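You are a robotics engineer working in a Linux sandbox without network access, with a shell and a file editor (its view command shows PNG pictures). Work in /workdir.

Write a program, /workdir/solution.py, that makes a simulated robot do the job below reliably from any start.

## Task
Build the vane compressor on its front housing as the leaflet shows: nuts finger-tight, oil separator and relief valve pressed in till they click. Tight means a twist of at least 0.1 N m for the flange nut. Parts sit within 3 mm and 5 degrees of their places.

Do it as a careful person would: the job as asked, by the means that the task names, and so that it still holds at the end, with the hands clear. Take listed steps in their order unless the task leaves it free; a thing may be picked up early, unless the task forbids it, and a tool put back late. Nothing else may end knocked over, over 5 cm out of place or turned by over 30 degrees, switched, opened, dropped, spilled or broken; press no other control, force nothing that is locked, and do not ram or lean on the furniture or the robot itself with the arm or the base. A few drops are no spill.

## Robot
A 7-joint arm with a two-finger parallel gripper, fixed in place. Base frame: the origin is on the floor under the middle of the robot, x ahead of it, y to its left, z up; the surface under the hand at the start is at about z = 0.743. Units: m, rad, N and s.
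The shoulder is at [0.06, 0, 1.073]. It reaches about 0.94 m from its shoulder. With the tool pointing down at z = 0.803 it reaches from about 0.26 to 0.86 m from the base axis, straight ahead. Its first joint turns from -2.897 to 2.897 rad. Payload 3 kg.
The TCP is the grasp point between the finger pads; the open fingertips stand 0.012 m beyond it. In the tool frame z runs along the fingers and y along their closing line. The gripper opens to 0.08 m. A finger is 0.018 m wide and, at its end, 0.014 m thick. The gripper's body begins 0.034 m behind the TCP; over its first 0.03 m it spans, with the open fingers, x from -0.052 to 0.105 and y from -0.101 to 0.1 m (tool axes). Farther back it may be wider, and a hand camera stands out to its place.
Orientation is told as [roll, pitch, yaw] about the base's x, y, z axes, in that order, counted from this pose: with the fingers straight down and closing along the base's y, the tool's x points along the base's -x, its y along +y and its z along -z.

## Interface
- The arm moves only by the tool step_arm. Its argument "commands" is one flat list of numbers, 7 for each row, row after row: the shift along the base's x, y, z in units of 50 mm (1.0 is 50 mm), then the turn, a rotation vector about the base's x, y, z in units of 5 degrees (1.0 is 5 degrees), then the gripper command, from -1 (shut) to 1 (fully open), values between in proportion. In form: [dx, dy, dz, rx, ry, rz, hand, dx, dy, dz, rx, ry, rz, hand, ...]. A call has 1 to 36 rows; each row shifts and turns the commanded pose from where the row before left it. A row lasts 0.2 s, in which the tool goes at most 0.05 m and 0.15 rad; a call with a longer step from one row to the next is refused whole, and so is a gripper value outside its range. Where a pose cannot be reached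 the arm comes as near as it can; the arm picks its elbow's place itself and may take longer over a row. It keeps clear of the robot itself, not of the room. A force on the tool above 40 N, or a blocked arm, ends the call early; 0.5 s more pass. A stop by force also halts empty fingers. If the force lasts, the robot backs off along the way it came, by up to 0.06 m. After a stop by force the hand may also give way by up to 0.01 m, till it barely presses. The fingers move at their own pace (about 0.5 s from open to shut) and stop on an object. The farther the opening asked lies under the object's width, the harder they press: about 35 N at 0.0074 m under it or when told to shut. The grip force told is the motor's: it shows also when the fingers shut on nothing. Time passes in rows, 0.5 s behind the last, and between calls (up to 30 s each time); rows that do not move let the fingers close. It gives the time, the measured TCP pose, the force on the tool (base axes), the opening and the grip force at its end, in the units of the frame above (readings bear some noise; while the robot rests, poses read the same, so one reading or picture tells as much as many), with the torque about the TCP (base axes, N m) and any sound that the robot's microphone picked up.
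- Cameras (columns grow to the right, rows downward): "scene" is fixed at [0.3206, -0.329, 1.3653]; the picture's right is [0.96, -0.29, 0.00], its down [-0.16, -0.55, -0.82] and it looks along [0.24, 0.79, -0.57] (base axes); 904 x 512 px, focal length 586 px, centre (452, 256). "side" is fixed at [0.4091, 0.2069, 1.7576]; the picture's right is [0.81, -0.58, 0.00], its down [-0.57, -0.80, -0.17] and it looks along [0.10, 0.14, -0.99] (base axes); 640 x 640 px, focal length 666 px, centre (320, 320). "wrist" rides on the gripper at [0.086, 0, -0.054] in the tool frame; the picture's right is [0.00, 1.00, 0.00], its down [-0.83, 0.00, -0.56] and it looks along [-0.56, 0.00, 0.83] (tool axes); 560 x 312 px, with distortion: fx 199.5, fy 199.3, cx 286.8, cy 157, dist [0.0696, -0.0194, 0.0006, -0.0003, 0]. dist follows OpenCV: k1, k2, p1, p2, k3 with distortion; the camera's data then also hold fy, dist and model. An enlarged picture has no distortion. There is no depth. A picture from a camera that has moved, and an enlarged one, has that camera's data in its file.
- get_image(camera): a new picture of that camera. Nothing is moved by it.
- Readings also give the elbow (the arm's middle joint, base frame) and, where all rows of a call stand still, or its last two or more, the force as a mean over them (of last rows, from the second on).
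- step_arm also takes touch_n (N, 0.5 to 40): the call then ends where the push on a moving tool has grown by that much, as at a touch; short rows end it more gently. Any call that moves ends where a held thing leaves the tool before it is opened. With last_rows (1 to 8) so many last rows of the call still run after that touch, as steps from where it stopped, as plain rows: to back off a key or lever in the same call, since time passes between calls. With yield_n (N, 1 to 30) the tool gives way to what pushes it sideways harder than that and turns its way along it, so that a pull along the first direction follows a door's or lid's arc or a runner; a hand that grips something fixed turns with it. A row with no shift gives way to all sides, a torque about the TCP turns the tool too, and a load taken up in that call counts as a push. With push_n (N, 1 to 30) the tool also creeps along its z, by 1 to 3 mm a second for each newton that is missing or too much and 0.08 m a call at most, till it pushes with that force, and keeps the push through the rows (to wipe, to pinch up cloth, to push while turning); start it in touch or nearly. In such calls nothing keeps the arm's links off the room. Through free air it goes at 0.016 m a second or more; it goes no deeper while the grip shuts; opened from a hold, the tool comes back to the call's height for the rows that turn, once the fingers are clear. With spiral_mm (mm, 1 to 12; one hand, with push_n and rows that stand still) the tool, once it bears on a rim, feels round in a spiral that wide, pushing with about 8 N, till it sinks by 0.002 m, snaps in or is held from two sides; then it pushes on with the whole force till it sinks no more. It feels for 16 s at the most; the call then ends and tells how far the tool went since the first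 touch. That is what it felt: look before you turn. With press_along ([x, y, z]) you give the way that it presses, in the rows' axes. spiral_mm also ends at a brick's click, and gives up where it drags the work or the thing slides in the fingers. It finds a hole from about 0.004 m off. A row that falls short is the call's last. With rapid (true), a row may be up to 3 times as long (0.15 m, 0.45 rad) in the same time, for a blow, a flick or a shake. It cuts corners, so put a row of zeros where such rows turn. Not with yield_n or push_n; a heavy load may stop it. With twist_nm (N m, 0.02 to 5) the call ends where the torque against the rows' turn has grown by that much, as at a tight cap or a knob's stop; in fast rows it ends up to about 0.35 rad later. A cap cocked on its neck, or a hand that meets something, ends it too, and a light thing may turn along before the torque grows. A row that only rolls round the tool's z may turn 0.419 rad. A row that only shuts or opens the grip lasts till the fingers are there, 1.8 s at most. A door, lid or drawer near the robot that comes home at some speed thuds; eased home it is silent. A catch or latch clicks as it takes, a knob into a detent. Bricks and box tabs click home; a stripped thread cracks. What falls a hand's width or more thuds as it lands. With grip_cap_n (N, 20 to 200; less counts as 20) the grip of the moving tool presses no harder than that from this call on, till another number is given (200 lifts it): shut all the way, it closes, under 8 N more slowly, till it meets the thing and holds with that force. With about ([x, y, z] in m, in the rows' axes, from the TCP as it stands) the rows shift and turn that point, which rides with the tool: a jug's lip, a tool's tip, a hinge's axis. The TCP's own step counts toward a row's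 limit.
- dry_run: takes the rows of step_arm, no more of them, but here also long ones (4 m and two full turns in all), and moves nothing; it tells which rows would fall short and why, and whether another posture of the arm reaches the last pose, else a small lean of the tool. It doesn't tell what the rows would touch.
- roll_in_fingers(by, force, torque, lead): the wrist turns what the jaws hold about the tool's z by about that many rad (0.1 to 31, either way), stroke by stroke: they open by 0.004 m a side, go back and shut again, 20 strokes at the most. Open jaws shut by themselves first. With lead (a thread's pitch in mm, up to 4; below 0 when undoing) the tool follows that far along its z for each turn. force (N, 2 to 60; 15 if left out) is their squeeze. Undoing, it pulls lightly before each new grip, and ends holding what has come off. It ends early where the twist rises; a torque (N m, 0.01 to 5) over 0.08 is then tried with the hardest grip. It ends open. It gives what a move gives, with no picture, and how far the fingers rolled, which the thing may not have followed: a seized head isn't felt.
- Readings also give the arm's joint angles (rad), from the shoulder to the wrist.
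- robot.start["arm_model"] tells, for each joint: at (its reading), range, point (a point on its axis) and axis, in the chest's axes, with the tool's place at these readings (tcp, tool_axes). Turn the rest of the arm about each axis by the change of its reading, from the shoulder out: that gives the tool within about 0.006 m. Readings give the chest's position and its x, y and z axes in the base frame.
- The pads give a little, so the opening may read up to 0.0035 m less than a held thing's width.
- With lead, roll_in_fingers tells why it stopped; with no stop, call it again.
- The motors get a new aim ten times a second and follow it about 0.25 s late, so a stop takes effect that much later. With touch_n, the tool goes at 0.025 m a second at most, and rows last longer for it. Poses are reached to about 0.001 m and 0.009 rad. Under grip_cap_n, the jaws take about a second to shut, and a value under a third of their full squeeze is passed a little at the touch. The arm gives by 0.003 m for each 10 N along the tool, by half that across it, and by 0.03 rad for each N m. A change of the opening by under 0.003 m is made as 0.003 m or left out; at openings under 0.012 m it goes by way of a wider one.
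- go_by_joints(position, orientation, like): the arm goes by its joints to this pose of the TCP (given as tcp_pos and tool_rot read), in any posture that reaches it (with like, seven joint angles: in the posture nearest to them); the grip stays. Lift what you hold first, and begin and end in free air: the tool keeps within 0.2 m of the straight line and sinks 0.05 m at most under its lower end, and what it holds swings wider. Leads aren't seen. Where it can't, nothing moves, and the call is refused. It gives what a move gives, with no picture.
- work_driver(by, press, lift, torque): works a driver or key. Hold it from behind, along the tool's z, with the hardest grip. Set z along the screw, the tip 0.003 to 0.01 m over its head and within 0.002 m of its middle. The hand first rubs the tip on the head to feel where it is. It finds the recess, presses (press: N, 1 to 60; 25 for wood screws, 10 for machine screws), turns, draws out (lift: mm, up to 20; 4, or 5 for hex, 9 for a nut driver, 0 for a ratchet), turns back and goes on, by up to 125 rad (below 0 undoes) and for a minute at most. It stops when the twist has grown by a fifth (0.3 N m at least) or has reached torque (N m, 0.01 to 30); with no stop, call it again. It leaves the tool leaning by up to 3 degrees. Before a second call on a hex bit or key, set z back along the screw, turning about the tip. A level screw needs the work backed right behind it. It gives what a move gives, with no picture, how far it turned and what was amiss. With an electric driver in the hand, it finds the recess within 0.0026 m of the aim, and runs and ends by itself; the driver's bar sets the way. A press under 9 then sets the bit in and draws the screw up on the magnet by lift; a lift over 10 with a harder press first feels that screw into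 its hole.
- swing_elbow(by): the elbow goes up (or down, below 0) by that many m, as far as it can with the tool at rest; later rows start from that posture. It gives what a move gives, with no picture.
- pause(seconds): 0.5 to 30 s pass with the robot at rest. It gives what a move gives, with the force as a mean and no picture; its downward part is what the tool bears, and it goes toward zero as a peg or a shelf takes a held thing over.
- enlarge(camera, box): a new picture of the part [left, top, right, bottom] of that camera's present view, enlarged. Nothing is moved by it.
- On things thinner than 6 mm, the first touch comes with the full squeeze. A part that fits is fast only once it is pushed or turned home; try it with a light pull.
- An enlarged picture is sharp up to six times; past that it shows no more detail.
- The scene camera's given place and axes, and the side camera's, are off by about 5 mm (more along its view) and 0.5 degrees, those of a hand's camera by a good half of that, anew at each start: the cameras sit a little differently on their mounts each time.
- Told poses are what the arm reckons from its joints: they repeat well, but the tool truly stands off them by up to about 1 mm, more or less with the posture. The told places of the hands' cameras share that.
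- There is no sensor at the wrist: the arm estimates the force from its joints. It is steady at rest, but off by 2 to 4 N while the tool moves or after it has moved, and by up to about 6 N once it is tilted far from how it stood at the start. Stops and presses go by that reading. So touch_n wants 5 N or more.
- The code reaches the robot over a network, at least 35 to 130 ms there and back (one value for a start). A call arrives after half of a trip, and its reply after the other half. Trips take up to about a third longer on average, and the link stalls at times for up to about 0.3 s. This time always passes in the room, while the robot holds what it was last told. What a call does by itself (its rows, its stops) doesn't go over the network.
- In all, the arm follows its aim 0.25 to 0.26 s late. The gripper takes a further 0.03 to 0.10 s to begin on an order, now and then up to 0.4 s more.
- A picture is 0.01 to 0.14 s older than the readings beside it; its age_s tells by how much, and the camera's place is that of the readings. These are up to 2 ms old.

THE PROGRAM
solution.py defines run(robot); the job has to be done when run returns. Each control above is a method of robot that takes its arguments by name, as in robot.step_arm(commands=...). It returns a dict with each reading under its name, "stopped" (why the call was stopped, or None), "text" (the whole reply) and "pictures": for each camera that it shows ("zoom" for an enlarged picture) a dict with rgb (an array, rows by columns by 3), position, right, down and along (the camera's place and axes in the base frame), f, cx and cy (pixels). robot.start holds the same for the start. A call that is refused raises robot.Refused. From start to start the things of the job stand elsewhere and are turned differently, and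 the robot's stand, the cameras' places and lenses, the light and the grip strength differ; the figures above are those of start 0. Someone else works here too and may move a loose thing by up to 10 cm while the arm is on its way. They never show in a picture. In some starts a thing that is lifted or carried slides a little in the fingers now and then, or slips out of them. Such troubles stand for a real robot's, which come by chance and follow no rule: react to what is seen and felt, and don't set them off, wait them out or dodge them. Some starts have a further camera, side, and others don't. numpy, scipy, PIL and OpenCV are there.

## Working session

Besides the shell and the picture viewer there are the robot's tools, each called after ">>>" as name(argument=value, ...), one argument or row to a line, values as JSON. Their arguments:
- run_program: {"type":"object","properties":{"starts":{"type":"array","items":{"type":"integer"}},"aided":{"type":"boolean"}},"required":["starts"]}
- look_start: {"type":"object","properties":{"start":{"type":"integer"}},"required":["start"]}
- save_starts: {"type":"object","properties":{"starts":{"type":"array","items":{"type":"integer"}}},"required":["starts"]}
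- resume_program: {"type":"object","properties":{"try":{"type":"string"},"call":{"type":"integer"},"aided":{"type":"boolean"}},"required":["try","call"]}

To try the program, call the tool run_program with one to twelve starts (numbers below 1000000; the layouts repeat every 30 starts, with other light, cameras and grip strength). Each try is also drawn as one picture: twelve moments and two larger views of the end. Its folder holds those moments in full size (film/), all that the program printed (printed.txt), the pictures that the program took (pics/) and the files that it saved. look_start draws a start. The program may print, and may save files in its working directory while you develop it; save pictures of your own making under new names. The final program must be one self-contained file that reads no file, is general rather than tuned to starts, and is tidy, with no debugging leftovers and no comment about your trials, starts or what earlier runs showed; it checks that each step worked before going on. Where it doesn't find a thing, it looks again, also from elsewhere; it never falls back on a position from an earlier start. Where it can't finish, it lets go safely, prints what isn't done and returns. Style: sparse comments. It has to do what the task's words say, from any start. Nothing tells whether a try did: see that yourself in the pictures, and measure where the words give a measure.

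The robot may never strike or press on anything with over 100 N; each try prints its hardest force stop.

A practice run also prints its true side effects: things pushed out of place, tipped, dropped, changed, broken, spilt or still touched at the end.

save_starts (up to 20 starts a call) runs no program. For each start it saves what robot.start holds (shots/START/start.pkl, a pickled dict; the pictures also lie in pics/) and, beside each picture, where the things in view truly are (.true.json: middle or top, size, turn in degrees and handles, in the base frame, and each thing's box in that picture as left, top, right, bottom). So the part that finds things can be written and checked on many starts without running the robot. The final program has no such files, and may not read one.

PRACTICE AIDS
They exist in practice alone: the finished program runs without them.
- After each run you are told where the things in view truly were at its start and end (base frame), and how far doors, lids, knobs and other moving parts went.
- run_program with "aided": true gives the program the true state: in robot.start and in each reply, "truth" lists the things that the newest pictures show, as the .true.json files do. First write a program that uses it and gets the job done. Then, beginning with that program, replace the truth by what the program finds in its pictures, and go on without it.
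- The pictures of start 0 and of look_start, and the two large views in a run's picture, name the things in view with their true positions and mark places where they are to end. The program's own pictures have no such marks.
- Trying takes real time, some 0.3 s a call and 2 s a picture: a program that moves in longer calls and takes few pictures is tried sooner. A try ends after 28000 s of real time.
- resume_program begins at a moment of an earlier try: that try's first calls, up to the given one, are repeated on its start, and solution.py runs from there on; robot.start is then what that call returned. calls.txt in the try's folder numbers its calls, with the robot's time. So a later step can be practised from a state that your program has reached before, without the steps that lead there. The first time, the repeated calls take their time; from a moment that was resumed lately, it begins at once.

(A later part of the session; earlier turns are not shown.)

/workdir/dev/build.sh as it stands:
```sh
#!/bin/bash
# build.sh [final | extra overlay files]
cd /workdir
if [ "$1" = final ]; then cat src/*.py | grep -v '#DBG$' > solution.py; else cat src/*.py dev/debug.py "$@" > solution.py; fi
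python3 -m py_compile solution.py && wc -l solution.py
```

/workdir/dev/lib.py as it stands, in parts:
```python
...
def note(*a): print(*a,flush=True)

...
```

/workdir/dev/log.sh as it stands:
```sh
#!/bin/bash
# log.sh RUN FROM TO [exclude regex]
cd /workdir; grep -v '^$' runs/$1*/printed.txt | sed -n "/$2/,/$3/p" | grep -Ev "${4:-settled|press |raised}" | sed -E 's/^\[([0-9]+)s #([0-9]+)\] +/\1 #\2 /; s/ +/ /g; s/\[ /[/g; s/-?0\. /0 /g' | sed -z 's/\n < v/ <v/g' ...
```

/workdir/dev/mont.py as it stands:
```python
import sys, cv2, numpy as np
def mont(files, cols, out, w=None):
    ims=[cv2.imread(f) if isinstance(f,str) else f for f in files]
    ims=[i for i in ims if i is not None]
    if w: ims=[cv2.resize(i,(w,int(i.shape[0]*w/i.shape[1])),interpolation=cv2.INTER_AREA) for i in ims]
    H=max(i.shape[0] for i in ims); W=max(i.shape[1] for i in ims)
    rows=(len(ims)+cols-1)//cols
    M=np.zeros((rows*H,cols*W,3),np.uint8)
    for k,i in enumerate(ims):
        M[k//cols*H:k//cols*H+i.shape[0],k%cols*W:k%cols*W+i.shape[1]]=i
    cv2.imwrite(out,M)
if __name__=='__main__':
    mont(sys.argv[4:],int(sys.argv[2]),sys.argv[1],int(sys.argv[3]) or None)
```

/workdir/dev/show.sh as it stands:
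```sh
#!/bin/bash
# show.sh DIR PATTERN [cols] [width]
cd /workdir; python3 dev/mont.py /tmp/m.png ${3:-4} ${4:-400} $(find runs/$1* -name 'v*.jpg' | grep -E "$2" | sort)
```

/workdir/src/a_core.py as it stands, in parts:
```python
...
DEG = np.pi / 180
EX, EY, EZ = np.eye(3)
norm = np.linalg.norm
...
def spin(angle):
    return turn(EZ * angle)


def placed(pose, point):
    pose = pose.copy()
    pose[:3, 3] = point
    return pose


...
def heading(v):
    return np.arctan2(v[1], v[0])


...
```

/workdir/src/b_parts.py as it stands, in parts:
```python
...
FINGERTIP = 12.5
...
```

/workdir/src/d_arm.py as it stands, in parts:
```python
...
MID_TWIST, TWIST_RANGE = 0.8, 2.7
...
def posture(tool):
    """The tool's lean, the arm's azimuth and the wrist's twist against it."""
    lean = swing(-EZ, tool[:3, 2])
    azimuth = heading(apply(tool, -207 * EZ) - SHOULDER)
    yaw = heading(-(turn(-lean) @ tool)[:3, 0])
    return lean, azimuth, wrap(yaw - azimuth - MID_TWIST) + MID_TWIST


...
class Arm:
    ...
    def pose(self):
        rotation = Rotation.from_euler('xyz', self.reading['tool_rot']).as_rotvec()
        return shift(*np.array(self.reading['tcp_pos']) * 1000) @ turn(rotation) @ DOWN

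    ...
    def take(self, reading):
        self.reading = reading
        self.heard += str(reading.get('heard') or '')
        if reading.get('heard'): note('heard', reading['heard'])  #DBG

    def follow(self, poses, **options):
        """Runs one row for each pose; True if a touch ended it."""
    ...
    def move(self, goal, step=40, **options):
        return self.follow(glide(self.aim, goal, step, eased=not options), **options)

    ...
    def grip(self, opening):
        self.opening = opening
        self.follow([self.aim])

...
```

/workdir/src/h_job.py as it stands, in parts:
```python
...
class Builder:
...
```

```bash
cd /workdir && dev/log.sh 019 'resumed' 'END' 'raised|settled|checkp|in hand' 150 | grep -E 'TRUTH|led in.*of 2|eased|felt in|^stopped|^fingers rolled|^[0-9]+ #[0-9]+ -?[0-9.]+$|heard|=====' | sed -n '8,200p' | cut -c1-90 | tr '\n' ';' | cut -c1-3500; echo; dev/log.sh 019 '== relief' 'END' 'settled|checkp' 150; dev/show.sh 019 'v0(06|25|3[4-9]|4[0-9])' 4 400
```

```text
401 #115 eased in -0.6;446 #142 led in 0.3 of 2.0 True [1. -0.3 -2.4] [-0.07 -1.01];fingers rolled: 17.977;522 #143 13.213851922521712;fingers rolled: 19.548;647 #144 12.013851922521667;fingers rolled: 8.29;stopped: the twist at the wrist rose to the torque asked for;785 #145 12.713851922521599;788 #148 TRUTH flange nut [23.6 34. 63.6] -9.9 0 [54.61 72.61];788 #148 ===== flange nut 13 1004.1;839 #175 led in -0.2 of 2.0 True [1.1 -0.2 -1.4] [0.8 -0.07];fingers rolled: 19.199;917 #176 12.313851922521735;stopped: the force on the tool passed its limit at 40 N (the readings are from after the s;fingers rolled: 6.283;974 #177 12.213851922521712;fingers rolled: 17.802;1131 #178 12.813851922521735;fingers rolled: 9.372;stopped: the twist at the wrist rose to the torque asked for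;1316 #179 15.11385192252169;1319 #182 TRUTH flange nut [-30.9 -26.8 63.6] -5.9 0 [54.61 72.61];1319 #182 TRUTH flange nut [23.6 34. 63.6] -6.9 0 [54.61 72.61];1319 #182 ===== flange nut 14 1283.4;1339 #193 led in 1.0 of 2.0 True [-5.1 0.2 -0.2] [-1.49 -0.12];fingers rolled: 20.769;1458 #194 11.513851922521667;fingers rolled: 15.708;1574 #195 11.913851922521758;fingers rolled: 4.538;stopped: the twist at the wrist rose to the torque asked for;1673 #196 12.11385192252169;1675 #199 TRUTH flange nut [-30.9 -26.8 63.6] -1.9 0 [54.61 72.61];1675 #199 TRUTH flange nut [23.6 34. 63.6] -5.9 0 [54.61 72.61];1675 #199 TRUTH flange nut [-23.3 33.1 63.6] -11.9 0 [54.61 72.61];1675 #199 ===== flange nut 15 1475.0;1695 #211 led in -0.2 of 2.0 True [0.1 -0.6 -1.2] [-0.22 -0.38];fingers rolled: 18.85;1805 #212 13.11385192252169;fingers rolled: 18.675;1905 #213 12.61385192252169;fingers rolled: 11.921;2107 #214 14.313851922521735;fingers rolled: 11.502;stopped: the twist at the wrist rose to the torque asked for;2254 #215 15.513851922521667;2257 #218 TRUTH flange nut [31.5 -26.7 63.6] -10.9 0 [54.61 72.61];2257 #218 TRUTH flange nut [-30.9 -26.8 63.6] 0.1 0 [54.61 72.61];2257 #218 TRUTH flange nut [23.6 34. 63.6] -4.9 0 [54.61 72.61];2257 #218 TRUTH flange nut [-23.3 33.1 63.6] -10.9 0 [54.61 72.61];2257 #218 ===== relief valve 16 1770.4;2313 #236 eased in 2.7;2365 #248 eased in 3.0;2441 #249 felt in 4.7 [-2.26 -0.73 -3.42];2454 #251 heard snap;2582 #270 TRUTH relief valve [-0.3 -35.6 65.6] 57.1 0 [46.61 84.61];2582 #270 ===== oil separator 17 1854.3;2619 #285 heard snap;2698 #306 TRUTH oil separator [-0.9 33.8 68.6] 0.1 0 [46.61 90.61];

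2257 #218 ===== relief valve 16 1770.4
2258 #218 plan 0.4 Seat True part (252.3,-42.3,-52.0) yaw 89.8 tilt 0.0 grasp (0.0,0.0,33.5) yaw 0.0 tilt 0.0 28 lean 0 strain 0
2261 #220 recheck 0.72 [0.13 0.2 0 ] 28.7 <v038_recheck
the relief valve has moved
2263 #220 plan 0.35 Seat True part (252.1,-42.2,-52.0) yaw 118.5 tilt 0.0 grasp (0.0,0.0,33.5) yaw 0.0 tilt 0.0 28 lean 0 strain 0
2266 #222 recheck 0.75 [-0.03 0.2 0 ] -0.7 <v039_recheck
2269 #226 gripped 12.7 32.6 [0.1 -0.3 -0.9]
2279 #229 in hand 0.55 [0 0.03 0.16] [0 0 0.]
2279 #229 in hand 0.65 [1.35 0.02 -0.71] [0 0 0.]
2279 #229 in hand 0.67 [1.08 0.03 -0.42] [0 -0.65 0 ]
2279 #229 drift end plate [0.73 0.97 0.53] [-0.71 1.24 0 ] -0.2 yaw 78 <v040_hover
2297 #232 led in 1.8 of 8.0 True [1.4 -0.8 1.1] [0.11 0.79]
2297 #232 press 0.0 0.0 [1.4 -0.8 1.1] 13.0
2301 #233 press -0.3 2.0 [0.7 -0.6 3.6] 13.0
2305 #234 press -0.9 3.0 [-0.9 -0.1 7.6] 13.0
2310 #235 press -0.9 3.4 [-1. 0 7.3] 13.0
2313 #236 eased in 2.7
2318 #238 in hand 0.54 [0 -0.15 -0.26] [0 0 0.]
2318 #238 in hand 0.59 [0.91 -0.14 -0.9 ] [0 0 0.]
2318 #238 in hand 0.67 [0.36 -0.1 -0.24] [0 -1.53 0 ]
2318 #238 drift end plate [0.72 0.97 0.53] [-0.69 0.99 0 ] -0.2 yaw 78 <v041_hover
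2349 #244 led in 2.2 of 8.0 True [1.5 0.1 1.4] [0.19 1.02]
2349 #244 press 0.0 0.0 [1.5 0.1 1.4] 13.0
2353 #245 press -0.4 1.8 [2.4 1.6 4.9] 13.0
2358 #246 press -0.8 2.6 [-0.7 1.9 7.4] 13.0
2362 #247 press -0.8 3.1 [-0.6 1.9 7.3] 13.0
2365 #248 eased in 3.0
2441 #249 spiral -0.028, 0.686, -1.641]
elbow: [0.2142, -0.0489, 1.3571]
joints allow a turn about the tool's z of: [4.363, -2.094]
the tool went since the first touch: [0.0014, 0.0005, -0.0016]
chest position: [0.0, 0.0001, 1.073]
chest axes: [[1.0, 0.0, 0.0001], [0.0, 1.0, -0.0001], [-0.0001, 0.0001, 1.0]]
stops so far: 1, the hardest at 40 N
2441 #249 felt in 4.7 [-2.26 -0.73 -3.42]
2441 #249 press 0.0 0.0 [0.5 3. 2.1] 13.0
2447 #250 press -1.1 3.9 [-1.3 3.6 9.8] 13.0
2454 #251 heard snap
2454 #251 press -4.7 5.3 [-3. 3. 12.1] 13.0
2468 #252 press -4.8 10.2 [-7.5 4.4 24.5] 13.0
2482 #253 press -4.9 12.0 [-7. 5.6 28.6] 13.0
2495 #254 press -4.9 13.0 [-5.8 4.3 29.9] 13.0
2535 #258 drift end plate [0.7 0.97 0.45] [-0.71 1.07 0 ] -0.2 yaw 77
2535 #258 gauge [0.68 0.93 0.93] (-1.9,0.6,-0.0) yaw 54.4 tilt 0.0
2535 #258 raised [] <v042_gauge
2538 #260 press 0.0 0.1 [-1.7 -0.2 2.2] 0.0
2543 #261 press -1.0 4.1 [-3. -0.6 10.6] 0.0
2548 #262 press -1.1 9.0 [-7. -0.1 20.7] 0.0
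2553 #263 press -1.2 11.9 [-7.2 1.6 26.7] 0.0
2558 #264 press -1.2 13.2 [-7.9 1.6 28.8] 0.0
2564 #265 press -1.4 14.0 [-7.5 1.2 31. ] 0.0
2569 #266 press -1.4 14.0 [-5.9 0.9 30.9] 0.0
2577 #267 pressed to -0.3
2581 #269 drift end plate [0.7 0.97 0.48] [-0.51 0.96 0 ] -0.2 yaw 79
2581 #269 gauge [0.68 0.94 0.93] (-0.3,0.0,-0.0) yaw -2.1 tilt 0.0
2581 #269 raised [] <v043_gauge
2582 #270 TRUTH relief valve [-0.3 -35.6 65.6] 57.1 0 [46.61 84.61]
2582 #270 ===== oil separator 17 1854.3
2582 #270 plan 0.15 Seat True part (252.0,19.7,-52.0) yaw 89.8 tilt 0.0 grasp (0.0,0.0,33.5) yaw 0.0 tilt 0.0 36 lean 0 strain 0
2585 #272 recheck 0.77 [-0.21 -0.15 0 ] 0.0 <v044_recheck
2589 #277 gripped 22.1 32.9 [1.8 -0.5 -1.4]
2598 #280 in hand 0.63 [0 0.1 -0.12] [0 0 -0.]
2598 #280 in hand 0.62 [-0.13 0.1 -0.03] [0 0 -0.]
2598 #280 in hand 0.64 [-0.15 0.11 -0.09] [0 0.41 0 ]
2598 #280 drift end plate [0.68 0.99 0.41] [-0.76 1.33 0 ] -0.5 yaw 78 <v045_hover
2609 #283 led in 6.8 of 8.0 True [1.3 0 0.3] [-0.18 -0.28]
2609 #283 press 0.0 0.0 [1.3 0 0.3] 22.1
2614 #284 press -0.2 4.8 [-1.5 1. 9.6] 22.1
2619 #285 heard snap
2619 #285 press -1.4 8.6 [-6.4 1.5 17.7] 22.1
2624 #286 press -1.4 12.5 [-5. 1.4 23.6] 22.1
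2630 #287 press -1.4 14.7 [-4.4 -0.1 27. ] 22.1
2635 #288 press -1.4 15.9 [-3.3 1. 28.3] 22.1
2640 #289 press -1.5 16.8 [-3.2 0.1 31.4] 22.1
2653 #293 drift end plate [0.65 0.99 0.37] [-0.55 1.1 0 ] -0.1 yaw 78
2653 #293 gauge [0.72 0.99 0.93] (0.0,-0.0,-0.0) yaw 10.4 tilt 0.0
2653 #293 raised [] <v046_gauge
2655 #296 press 0.0 -1.0 [0.7 -0.7 -1. ] 0.0
2661 #297 press -0.1 3.9 [-2.7 0.6 7.2] 0.0
2667 #298 press -0.1 8.9 [-6.8 1.9 16.9] 0.0
2672 #299 press -0.1 13.1 [-7.6 0.7 24. ] 0.0
2677 #300 press -0.1 15.1 [-4.7 0.2 26.7] 0.0
2683 #301 press -0.1 16.4 [-5.4 0.2 28.6] 0.0
2688 #302 press -0.1 17.4 [-3.6 1.1 29.9] 0.0
2694 #303 pressed to -0.1
2697 #305 drift end plate [0.72 0.99 0.4 ] [-0.59 1.47 0 ] -0.0 yaw 78
2698 #305 gauge [0.73 0.99 0.97] (-0.0,0.1,-0.0) yaw 10.9 tilt 0.0
2698 #305 raised [] <v047_gauge
2698 #306 TRUTH oil separator [-0.9 33.8 68.6] 0.1 0 [46.61 90.61]
The compressor is built.
2702 #309 END
```

View /tmp/m.png

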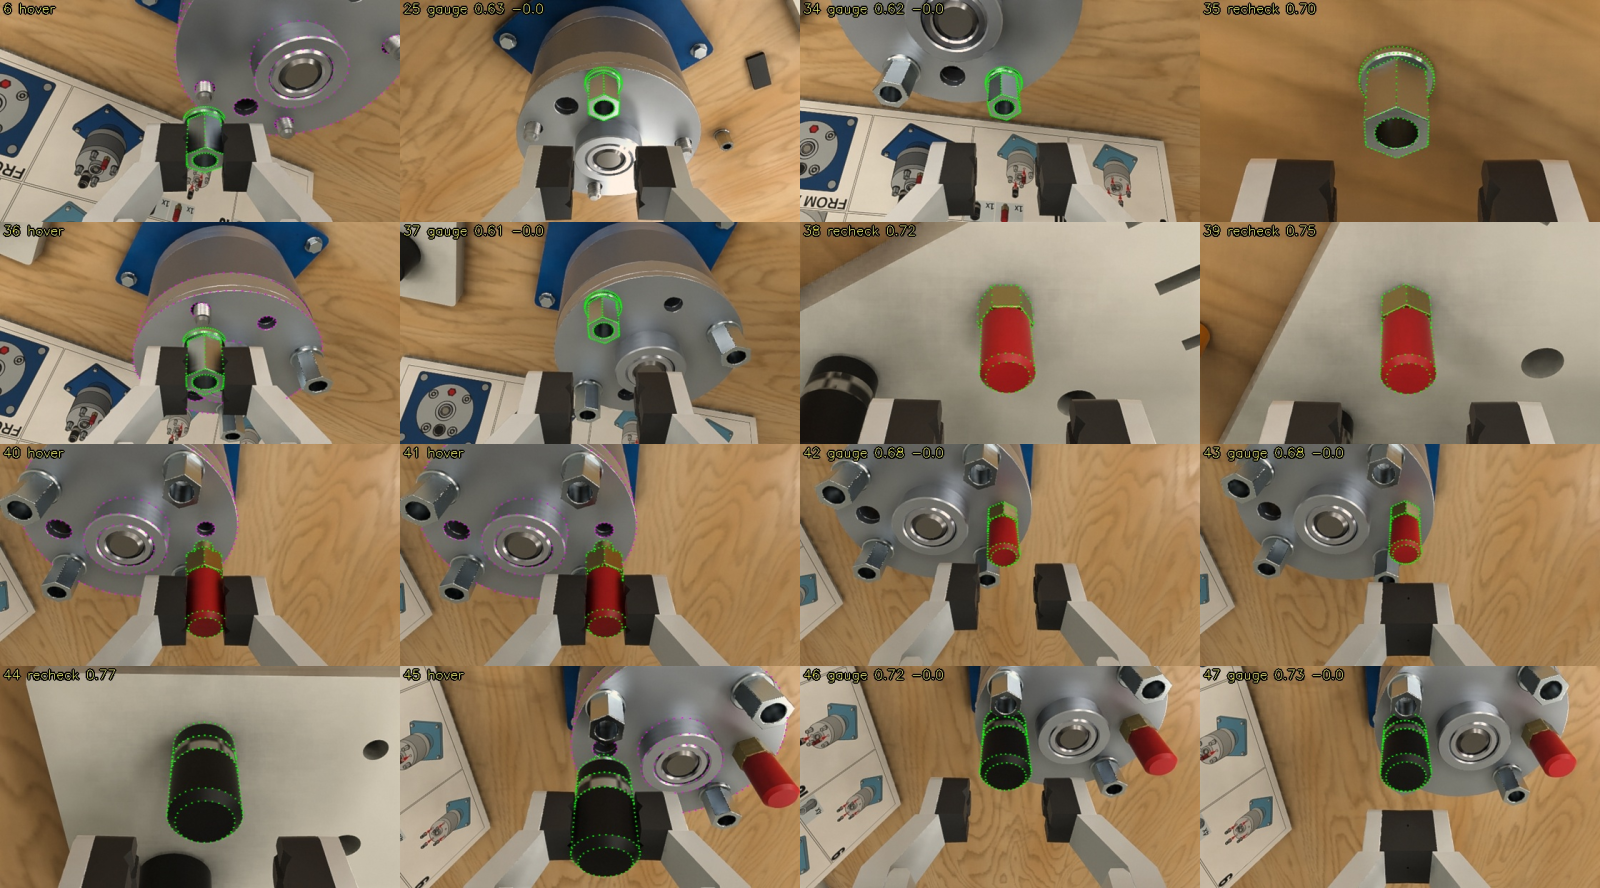

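```bash
cd /workdir
cat > /tmp/ex.py <<'EOF'

STEPS = [STEPS[1], STEPS[10]] + [(*s[:3], 8, (1.5, -0.5), s[5]) for s in STEPS[12:14]]
def _truth(b, at):
    H = b.survey.housing.pose
    for t in b.arm.robot.get_image(camera='wrist')['truth']:
        if t['name'] == 'flange nut' and norm(np.array(t['centre'][:2]) * 1e3 - at[:2, 3]) < 8:
            return round(t['yaw'] - heading(H[:3, 0]) / DEG), round(t['foot_top_z'][0] * 1e3 - H[2, 3] - 54, 1), t['tilt']
def _tighten(b):
    arm = b.arm; at = arm.pose; deck = b.survey.housing.pose[2, 3] + 54
    def log(tag, truth=True): note(tag, 't', arm.reading['t'], 'tw %.2f' % posture(arm.pose)[2], 'q7', arm.reading['joint angles'][6], 'z %.1f' % (arm.pose[2, 3] - deck - FINGERTIP), 'gap %.1f' % arm.gap, arm.force, 'Mz', arm.reading['moment'][2], _truth(b, at) if truth else '', (arm.reading['stopped'] or '')[:150])
    def stroke(angle, opening, step=0.41, **o):
        n = int(np.ceil(abs(angle) / step)); arm.opening = opening
        try: arm.follow([arm.aim @ spin(angle * k / n) for k in range(n + 1)], **o)
        except Blocked: pass
        if arm.reading['stopped']: arm.aim = arm.pose
    if posture(arm.pose)[2] > -1:
        arm.move(placed(arm.aim, arm.pose[:3, 3] - 2 * EZ))
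    log('start')
    sixth = np.pi / 3
    first = np.floor((posture(arm.aim)[2] - MID_TWIST + 2.8) / sixth) * sixth
    if first > 0: stroke(first, 0); log('first')
    total = first
    span = np.floor((MID_TWIST + 2.8 - posture(arm.aim)[2]) / sixth) * sixth
    while True:
        stroke(-span, 20)
        arm.move(placed(arm.aim, [*at[:2, 3], deck + FINGERTIP + 13.5]))
        if total + span > (38 if b.done == 2 else 55): break
        stroke(span, 0, **({} if b.done == 2 else dict(twist_nm=0.2))); total += span; log(f'total {total:.1f}')
        if arm.reading['stopped']: break
    if b.done == 2:
        for k in range(int(span / 0.15)):
            stroke(0.15, 0); log('slow', k % 2)
        arm.grip(20); log('open')
        for k in range(3): arm.take(arm.robot.pause(seconds=30)); log('waited')
        for k in range(10):
            stroke(-0.05, 0); log('undo', k % 2)
    arm.grip(20); log('open')
Builder.tighten = _tighten
EOF
dev/build.sh /tmp/ex.py
```

```text
1889 solution.py
```

>>> run_program(
  starts=[2],
  aided=true,
)

```text
start 2: the program ran to its end; ended at 622 s after 371 calls; force stops 0; side effects: none; picture: runs/020_start2/film.png
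truly, at the start (base frame, m): needle bearing middle [0.884, 0.278, 0.738], turned 59.0 degrees; needle bearing middle [0.821, 0.216, 0.738], turned 18.0 degrees; oval cylinder middle [0.47, 0.019, 0.75], turned -65.0 degrees; slotted rotor middle [0.521, -0.122, 0.782], turned 171.0 degrees; vane middle [0.628, -0.187, 0.755], turned 3.0 degrees; vane middle [0.629, -0.213, 0.755], turned 3.0 degrees; vane middle [0.63, -0.239, 0.755], turned 3.0 degrees; vane middle [0.632, -0.265, 0.755], turned 3.0 degrees; vane middle [0.633, -0.291, 0.755], turned 3.0 degrees; valve sleeve middle [0.707, -0.356, 0.75], turned 127.0 degrees; valve sleeve middle [0.516, -0.238, 0.75], turned -52.0 degrees; end plate middle [0.74, 0.164, 0.743], turned -175.0 degrees; flange nut middle [0.562, 0.094, 0.739], turned -106.0 degrees; flange nut middle [0.567, 0.03, 0.739], turned -79.0 degrees; flange nut middle [0.597, -0.016, 0.739], turned -58.0 degrees; flange nut middle [0.592, -0.11, 0.739], turned -110.0 degrees
truly, at the end (base frame, m): needle bearing middle [0.884, 0.278, 0.738], turned 59.0 degrees; needle bearing middle [0.821, 0.216, 0.738], turned 18.0 degrees; oval cylinder middle [0.704, -0.023, 0.812], turned -88.0 degrees; slotted rotor middle [0.521, -0.122, 0.782], turned 171.0 degrees; vane middle [0.628, -0.187, 0.755], turned 3.0 degrees; vane middle [0.629, -0.213, 0.755], turned 3.0 degrees; vane middle [0.63, -0.239, 0.755], turned 3.0 degrees; vane middle [0.632, -0.265, 0.755], turned 3.0 degrees; vane middle [0.633, -0.291, 0.755], turned 3.0 degrees; valve sleeve middle [0.707, -0.356, 0.75], turned 127.0 degrees; valve sleeve middle [0.516, -0.238, 0.75], turned -52.0 degrees; end plate middle [0.704, -0.023, 0.845], turned -88.0 degrees; flange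 nut middle [0.676, 0.007, 0.862], turned -60.0 degrees; flange nut middle [0.505, 0.011, 0.739], turned 164.0 degrees; flange nut middle [0.738, -0.045, 0.855], turned -36.0 degrees; flange nut middle [0.592, -0.11, 0.739], turned -110.0 degrees
```

```bash
cd /workdir && dev/log.sh 020 '== oval' 'END' 'raised|settled|checkp|in hand|drift|recheck' 220
```

```text
108 #75 ===== oval cylinder 0 103.8
108 #75 plan 0.42 Seat True part (-50.9,-232.3,-62.0) yaw 22.7 tilt 0.0 grasp (-41.5,0.0,33.5) yaw 90.0 tilt 0.0 30.8 lean 0 strain 0
121 #82 gripped 16.9 36.4 [-0.3 -1. -0.5] <v002_hover
142 #87 led in 61.4 of 61.4 False [0.8 -0.1 -3.4] [0.16 -0.35]
145 #90 gauge [0.69 0.99 0.78] (-0.2,-0.0,-0.0) yaw -0.1 tilt 0.0 <v003_gauge
145 #91 TRUTH oval cylinder [-0.1 0.6 19.8] -0.0 0 [-0.2 39.8]
145 #91 ===== end plate 1 141.6
145 #91 plan 0.46 Seat True part (-185.8,43.1,-62.0) yaw -86.8 tilt 0.0 grasp (0.0,0.0,28.0) yaw 180.0 tilt 0.0 50 lean 0 strain 0
the end plate is no longer where it was
155 #97 suspects [(0.7, '(-133.3,94.0,-62.0) yaw -87.7 tilt 0.0'), (0.55, '(-133.3,94.0,-62.0) yaw 7.3 tilt 0.0'), (0.54, '(-133.3,94.0,-62.0) yaw 177.3 tilt 0.0'), (0.51, '(-133.3,93.9,-62.0) yaw 95.0 tilt 0.0')] <v005_
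157 #98 confirm end plate [0.75 0.75 0.76 0.76] (-133.3,93.8,-62.0) yaw -87.7 tilt 0.0 <v006_confirm
160 #100 confirm end plate [0.73 0.73 0.74 0.74] (-133.5,93.7,-62.0) yaw -87.8 tilt 0.0 <v007_confirm
160 #100 plan 0.46 Seat True part (-133.5,93.7,-62.0) yaw -87.8 tilt 0.0 grasp (0.0,0.0,28.0) yaw 180.0 tilt 0.0 50 lean 0 strain 0
167 #106 gripped 35.7 35.6 [-0.5 -0.7 0.8] <v009_hover
184 #112 led in 25.7 of 26.0 False [0.2 0.3 -1.7] [0.47 -0.12]
187 #115 gauge [0.72 0.95 0.87] (-0.1,-0.0,-0.0) yaw -0.2 tilt 0.0 <v010_gauge
187 #116 TRUTH end plate [-0.1 0.6 52.8] -0.0 0 [39.8 65.8]
187 #116 ===== flange nut 2 182.4
187 #116 plan 0.56 Seat True part (-57.9,-134.6,-62.0) yaw 68.3 tilt 0.0 grasp (0.0,0.0,19.5) yaw 0.0 tilt 0.0 27 lean 0 strain 0
197 #123 gripped 12.3 36.1 [0.2 1.3 -0.6]
the flange nut slipped out of the fingers
204 #127 suspects [(0.59, '(-57.5,-133.7,-62.0) yaw 127.7 tilt 0.0'), (0.42, '(-68.7,-63.3,-43.3) yaw 103.8 tilt 97.0')] <v012_search
208 #129 confirm flange nut [0.69 0.69 0.74 0.74] (-57.6,-133.9,-62.0) yaw 128.7 tilt 0.0 <v013_confirm
212 #131 confirm flange nut [0.67 0.67 0.72 0.73] (-57.5,-133.8,-62.0) yaw 129.0 tilt 0.0 <v014_confirm
212 #131 plan 1.04 Seat True part (-10.3,-106.3,-62.0) yaw 89.6 tilt 0.0 grasp (0.0,0.0,19.5) yaw 0.0 tilt 0.0 27 lean 0 strain 0
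220 #139 gripped 12.3 35.9 [0.7 0.6 -0.6] <v016_hover <v017_hover
245 #148 led in 0.7 of 0.0 False [-0.4 0.1 0.6] [-0.6 0.31]
247 #150 plan 0.48 Seat True part (-121.5,-137.1,-62.0) yaw 104.8 tilt 0.0 grasp (0.0,0.0,19.5) yaw 0.0 tilt 0.0 27 lean 0 strain 0
254 #158 gripped 12.3 36.0 [0.6 0.4 -1.2] <v019_hover <v020_hover
277 #166 led in 0.7 of 0.0 False [0 -0.9 1.9] [0.13 -0.07]
280 #168 plan 0.51 Seat True part (-57.5,-133.8,-62.0) yaw 129.0 tilt 0.0 grasp (0.0,0.0,19.5) yaw 0.0 tilt 0.0 27 lean 0 strain 0
288 #175 gripped 12.3 36.2 [-0.8 0.9 0.7] <v022_hover <v023_hover
310 #182 led in 0.7 of 0.0 False [0.2 0.6 0.4] [0.41 -0.08]
312 #184 plan 0.51 Seat True part (-225.3,-210.6,-62.7) yaw 118.0 tilt 0.1 grasp (0.0,0.0,19.5) yaw 0.0 tilt 0.0 27 lean 0 strain 0
319 #193 gripped 12.3 36.0 [0.5 1.1 0.7] <v025_hover
334 #199 led in 1.5 of 1.5 False [0.2 0.2 1.7] [0.86 -0.34]
336 #201 start t 320.3 tw -0.42 q7 0.663 z 14.5 gap 12.3 [-4.7 0 5.6] Mz 0.03 (60, np.float64(7.8), 0) 
338 #203 first t 321.8 tw -1.46 q7 1.616 z 14.5 gap 12.3 [-1.1 1.5 5. ] Mz 0.02 (0, np.float64(6.8), 0) 
347 #207 total 5.2 t 329.3 tw -1.47 q7 1.618 z 12.8 gap 12.3 [-1. -4. 0.2] Mz 0.01 (120, np.float64(6.8), 0) 
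356 #211 total 9.4 t 337.1 tw -1.47 q7 1.618 z 12.7 gap 12.3 [3.1 -4.3 0.8] Mz 0.05 (240, np.float64(5.8), 0) 
364 #215 total 13.6 t 344.8 tw -1.47 q7 1.609 z 12.7 gap 12.3 [1.8 -1.2 0.8] Mz 0.1 (0, np.float64(4.8), 0) 
371 #219 total 17.8 t 352.0 tw -1.47 q7 1.618 z 12.9 gap 12.3 [3.1 -3.6 0.3] Mz 0.08 (120, np.float64(3.8), 0) 
379 #223 total 22.0 t 359.5 tw -1.47 q7 1.62 z 12.9 gap 12.3 [1.8 -2.5 -0.4] Mz 0.09 (240, np.float64(2.8), 0) 
388 #227 total 26.2 t 366.8 tw -1.47 q7 1.607 z 13.1 gap 12.3 [0.9 -3.8 -0.2] Mz 0.09 (0, np.float64(1.8), 0) 
398 #231 total 30.4 t 374.0 tw -1.48 q7 1.628 z 13.1 gap 12.1 [0.9 -1.2 1.6] Mz 0.07 (120, np.float64(1.8), 0) 
408 #235 total 34.6 t 381.3 tw -1.48 q7 1.618 z 12.7 gap 12.1 [-0.4 -4.1 2.2] Mz 0.14 (240, np.float64(0.8), 0) 
413 #238 slow t 387.0 tw 2.57 q7 -2.108 z 13.2 gap 12.1 [-1.9 -2.7 1.3] Mz 0.0 
415 #240 slow t 388.0 tw 2.42 q7 -1.967 z 13.1 gap 12.1 [-2.1 -3.5 -0.1] Mz 0.07 (223, np.float64(0.8), 0) 
417 #241 slow t 389.1 tw 2.27 q7 -1.834 z 13.1 gap 12.1 [-1.8 -0.6 -0.6] Mz 0.02 
420 #243 slow t 390.1 tw 2.12 q7 -1.696 z 13.1 gap 12.1 [0.9 -0.5 -0.9] Mz 0.16 (206, np.float64(0.8), 0) 
421 #244 slow t 391.2 tw 1.97 q7 -1.545 z 13.1 gap 12.1 [0.3 -0.7 -0.6] Mz 0.03 
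424 #246 slow t 392.2 tw 1.82 q7 -1.412 z 13.1 gap 12.1 [-0.7 0 -1. ] Mz 0.05 (188, np.float64(0.8), 0) 
426 #247 slow t 393.2 tw 1.67 q7 -1.276 z 13.3 gap 12.1 [-0.7 0.5 1.1] Mz 0.02 
428 #249 slow t 394.2 tw 1.52 q7 -1.138 z 13.3 gap 12.1 [3.6 -0.4 0 ] Mz 0.04 (171, np.float64(0.8), 0) 
430 #250 slow t 395.4 tw 1.37 q7 -0.998 z 13.2 gap 12.1 [4.4 0.6 0.3] Mz 0.13 
432 #252 slow t 396.4 tw 1.22 q7 -0.853 z 13.2 gap 12.1 [3.1 -0.1 -1.2] Mz 0.1 (154, np.float64(0.8), 0) 
434 #253 slow t 397.5 tw 1.07 q7 -0.716 z 13.2 gap 12.1 [4.5 -0.5 -0.1] Mz 0.02 
437 #255 slow t 398.6 tw 0.92 q7 -0.578 z 13.2 gap 12.1 [3.9 -1.6 0.4] Mz 0.13 (137, np.float64(-0.2), 0) 
439 #256 slow t 399.6 tw 0.78 q7 -0.447 z 13.2 gap 12.1 [3.7 -0.5 1. ] Mz 0.03 
441 #258 slow t 400.6 tw 0.62 q7 -0.307 z 13.1 gap 12.1 [2.3 -0.4 0.2] Mz 0.1 (120, np.float64(-0.2), 0) 
443 #259 slow t 401.7 tw 0.47 q7 -0.168 z 13.1 gap 12.1 [4.4 -2.5 0.7] Mz 0.1 
446 #261 slow t 402.7 tw 0.32 q7 -0.035 z 13.1 gap 12.1 [5.7 -2.7 1.3] Mz 0.11 (103, np.float64(-0.2), 0) 
447 #262 slow t 403.8 tw 0.18 q7 0.11 z 13.1 gap 12.1 [6.6 -1.8 0.1] Mz 0.21 
450 #264 slow t 404.8 tw 0.02 q7 0.25 z 13.1 gap 12.1 [5.2 -1.9 -0.9] Mz 0.22 (85, np.float64(-0.2), 0) 
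451 #265 slow t 406.0 tw -0.13 q7 0.384 z 13.1 gap 12.1 [7.1 -3.8 -0.1] Mz 0.16 
454 #267 slow t 407.0 tw -0.28 q7 0.52 z 13.0 gap 12.1 [5.7 -2.1 1.3] Mz 0.08 (68, np.float64(-0.2), 0) 
456 #268 slow t 408.1 tw -0.42 q7 0.646 z 13.0 gap 12.1 [4. -2.4 1.5] Mz 0.15 
459 #270 slow t 409.1 tw -0.57 q7 0.782 z 13.0 gap 12.3 [3.9 -1.6 0.6] Mz 0.24 (54, np.float64(-0.2), 0) 
461 #271 slow t 410.1 tw -0.72 q7 0.915 z 13.1 gap 12.7 [1.8 -1.1 -0.4] Mz 0.35 
464 #273 slow t 411.1 tw -0.87 q7 1.065 z 13.3 gap 13.4 [1. -1. 0.9] Mz 0.23 (52, np.float64(-0.2), 0) 
467 #274 slow t 412.2 tw -1.03 q7 1.204 z 13.3 gap 13.8 [0.9 0.2 1. ] Mz 0.26 
470 #276 slow t 413.2 tw -1.18 q7 1.339 z 13.3 gap 13.7 [0.2 0.2 1.3] Mz 0.13 (52, np.float64(-0.2), 0) 
473 #277 slow t 414.3 tw -1.33 q7 1.482 z 13.4 gap 13.3 [0.6 1. 1.1] Mz 0.08 
475 #279 open t 415.6 tw -1.33 q7 1.482 z 13.4 gap 20.3 [-0.1 0.5 1.3] Mz 0.21 (52, np.float64(-0.2), 0) 
491 #281 waited t 446.3 tw -1.33 q7 1.482 z 13.4 gap 20.3 [0 0.2 1.1] Mz 0.22 (52, np.float64(-0.2), 0) 
507 #283 waited t 477.0 tw -1.33 q7 1.482 z 13.4 gap 20.3 [-0.2 0.4 1. ] Mz 0.22 (52, np.float64(-0.2), 0) 
523 #285 waited t 507.7 tw -1.33 q7 1.482 z 13.4 gap 20.3 [-0.3 0.5 0.9] Mz 0.21 (52, np.float64(-0.2), 0) 
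525 #286 undo t 509.0 tw -1.29 q7 1.442 z 13.4 gap 13.5 [0.3 0.8 1. ] Mz -0.02 
528 #288 undo t 509.9 tw -1.23 q7 1.393 z 13.4 gap 13.7 [-0.8 -0.3 1.8] Mz -0.06 (52, np.float64(-0.2), 0) 
530 #289 undo t 511.0 tw -1.18 q7 1.347 z 13.4 gap 13.7 [-0.9 -0.6 3.2] Mz -0.1 
533 #291 undo t 512.0 tw -1.13 q7 1.3 z 13.4 gap 13.8 [-0.1 -0.2 2.9] Mz -0.08 (52, np.float64(-0.2), 0) 
536 #292 undo t 513.1 tw -1.08 q7 1.25 z 13.3 gap 13.8 [-0.5 0.1 2.1] Mz 0.0 
539 #294 undo t 514.3 tw -1.03 q7 1.206 z 13.3 gap 13.8 [-0.9 0.9 2.4] Mz -0.05 (52, np.float64(-0.2), 0) 
541 #295 undo t 515.4 tw -0.98 q7 1.157 z 13.3 gap 13.7 [0.4 0.7 1.8] Mz 0.0 
544 #297 undo t 516.4 tw -0.93 q7 1.11 z 13.3 gap 13.7 [-1.2 0.6 2.1] Mz 0.01 (52, np.float64(-0.2), 0) 
546 #298 undo t 517.5 tw -0.87 q7 1.059 z 13.3 gap 13.5 [-0.5 0.7 2.6] Mz 0.14 
549 #300 undo t 518.5 tw -0.83 q7 1.018 z 13.3 gap 13.3 [-2.7 0.4 2. ] Mz 0.11 (52, np.float64(-0.2), 0) 
551 #302 open t 519.5 tw -0.83 q7 1.018 z 13.4 gap 20.3 [-1.5 0.8 1.8] Mz 0.08 (52, np.float64(-0.2), 0) 
553 #304 gauge [0.6 0.99 1. ] (-0.1,-0.3,-0.0) yaw -9.3 tilt 0.0 <v026_gauge
553 #305 TRUTH flange nut [23.1 33.8 62.8] 52.0 0 [53.8 71.8]
553 #305 ===== flange nut 3 521.2
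553 #305 plan 0.54 Seat True part (-124.9,-209.9,-62.6) yaw 117.8 tilt 0.2 grasp (0.0,0.0,19.5) yaw 0.0 tilt 0.0 27 lean 0 strain 0
559 #312 gripped 12.3 36.5 [-1.6 -1.4 -1. ] <v028_hover
572 #319 led in 1.7 of 1.5 False [0.9 -2.7 1.6] [0.99 -0.7 ]
574 #321 start t 542.7 tw -0.50 q7 0.754 z 13.8 gap 12.3 [-2.1 -1.3 4.8] Mz 0.03 (0, np.float64(7.8), 0) 
576 #323 first t 544.2 tw -1.55 q7 1.714 z 13.9 gap 12.3 [-1.7 0.1 4.6] Mz 0.11 (-60, np.float64(6.8), 0) 
586 #327 total 5.2 t 553.2 tw -1.55 q7 1.716 z 13.0 gap 12.3 [1.1 -3.8 1.7] Mz 0.08 (60, np.float64(6.8), 0) 
590 #331 total 9.4 t 558.8 tw 1.78 q7 -1.316 z 13.4 gap 12.3 [-1.6 1.7 1.3] Mz 0.14 (11, np.float64(5.8), 0) stopped in row 5: the torque grew by the amount asked; the commanded pose is now the measured one
592 #333 open t 559.9 tw 1.78 q7 -1.316 z 13.4 gap 20.4 [-1.2 1.9 1.4] Mz 0.13 (11, np.float64(5.8), 0) 
593 #335 gauge [0.34 0.91 1. ] (-2.3,-0.5,0.0) yaw 66.9 tilt 0.0 <v029_gauge
595 #337 press 0.0 0.0 [-1.5 -0.8 1.8] 0.0
597 #338 press -0.1 2.9 [-3.1 -1. 7.7] 0.0
599 #339 press -0.1 4.2 [-3.9 -1.4 10.2] 0.0
601 #340 pressed to 5.6
603 #342 gauge [0.35 0.8 1. ] (-2.3,-0.9,0.0) yaw 10.2 tilt 0.0 <v030_gauge
605 #344 press 0.0 0.0 [-0.8 2. 1.9] 0.0
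607 #345 press -0.1 2.9 [-0.8 3.2 7.1] 0.0
609 #346 press -0.1 4.3 [-3.1 1.4 9.9] 0.0
611 #347 press -0.1 5.3 [-3.9 1.4 12.1] 0.0
613 #348 pressed to 5.5
615 #350 gauge [0.34 0.92 1. ] (-2.1,-1.0,0.0) yaw 69.2 tilt 0.0 <v031_gauge
615 #350 plan 1.16 Seat True part (-24.9,-189.6,-62.7) yaw 57.9 tilt 0.3 grasp (0.0,0.0,19.5) yaw 0.0 tilt 0.0 27 lean 0 strain 0
621 #356 gripped 12.3 36.2 [-1.4 -0.5 1.2]
631 #358 off course [-5.12 6.21 0.54] [-0.01 -0.02 0 ] <v033_hover
639 #362 off course [5.42 -6.19 -0.34] [0 0.02 0.01] <v034_hover
the flange nut cannot be set down
the flange nut cannot be set down
the flange nut cannot be set down
the flange nut cannot be set down
the flange nut cannot be set down
the flange nut cannot be set down
the flange nut cannot be set down
the flange nut cannot be set down
the flange nut cannot be set down
the flange nut cannot be set down
the flange nut cannot be set down
the flange nut cannot be set down
the flange nut cannot be set down
Stopped: the flange nut could not be fitted
Not fitted: flange nut
658 #372 END
```

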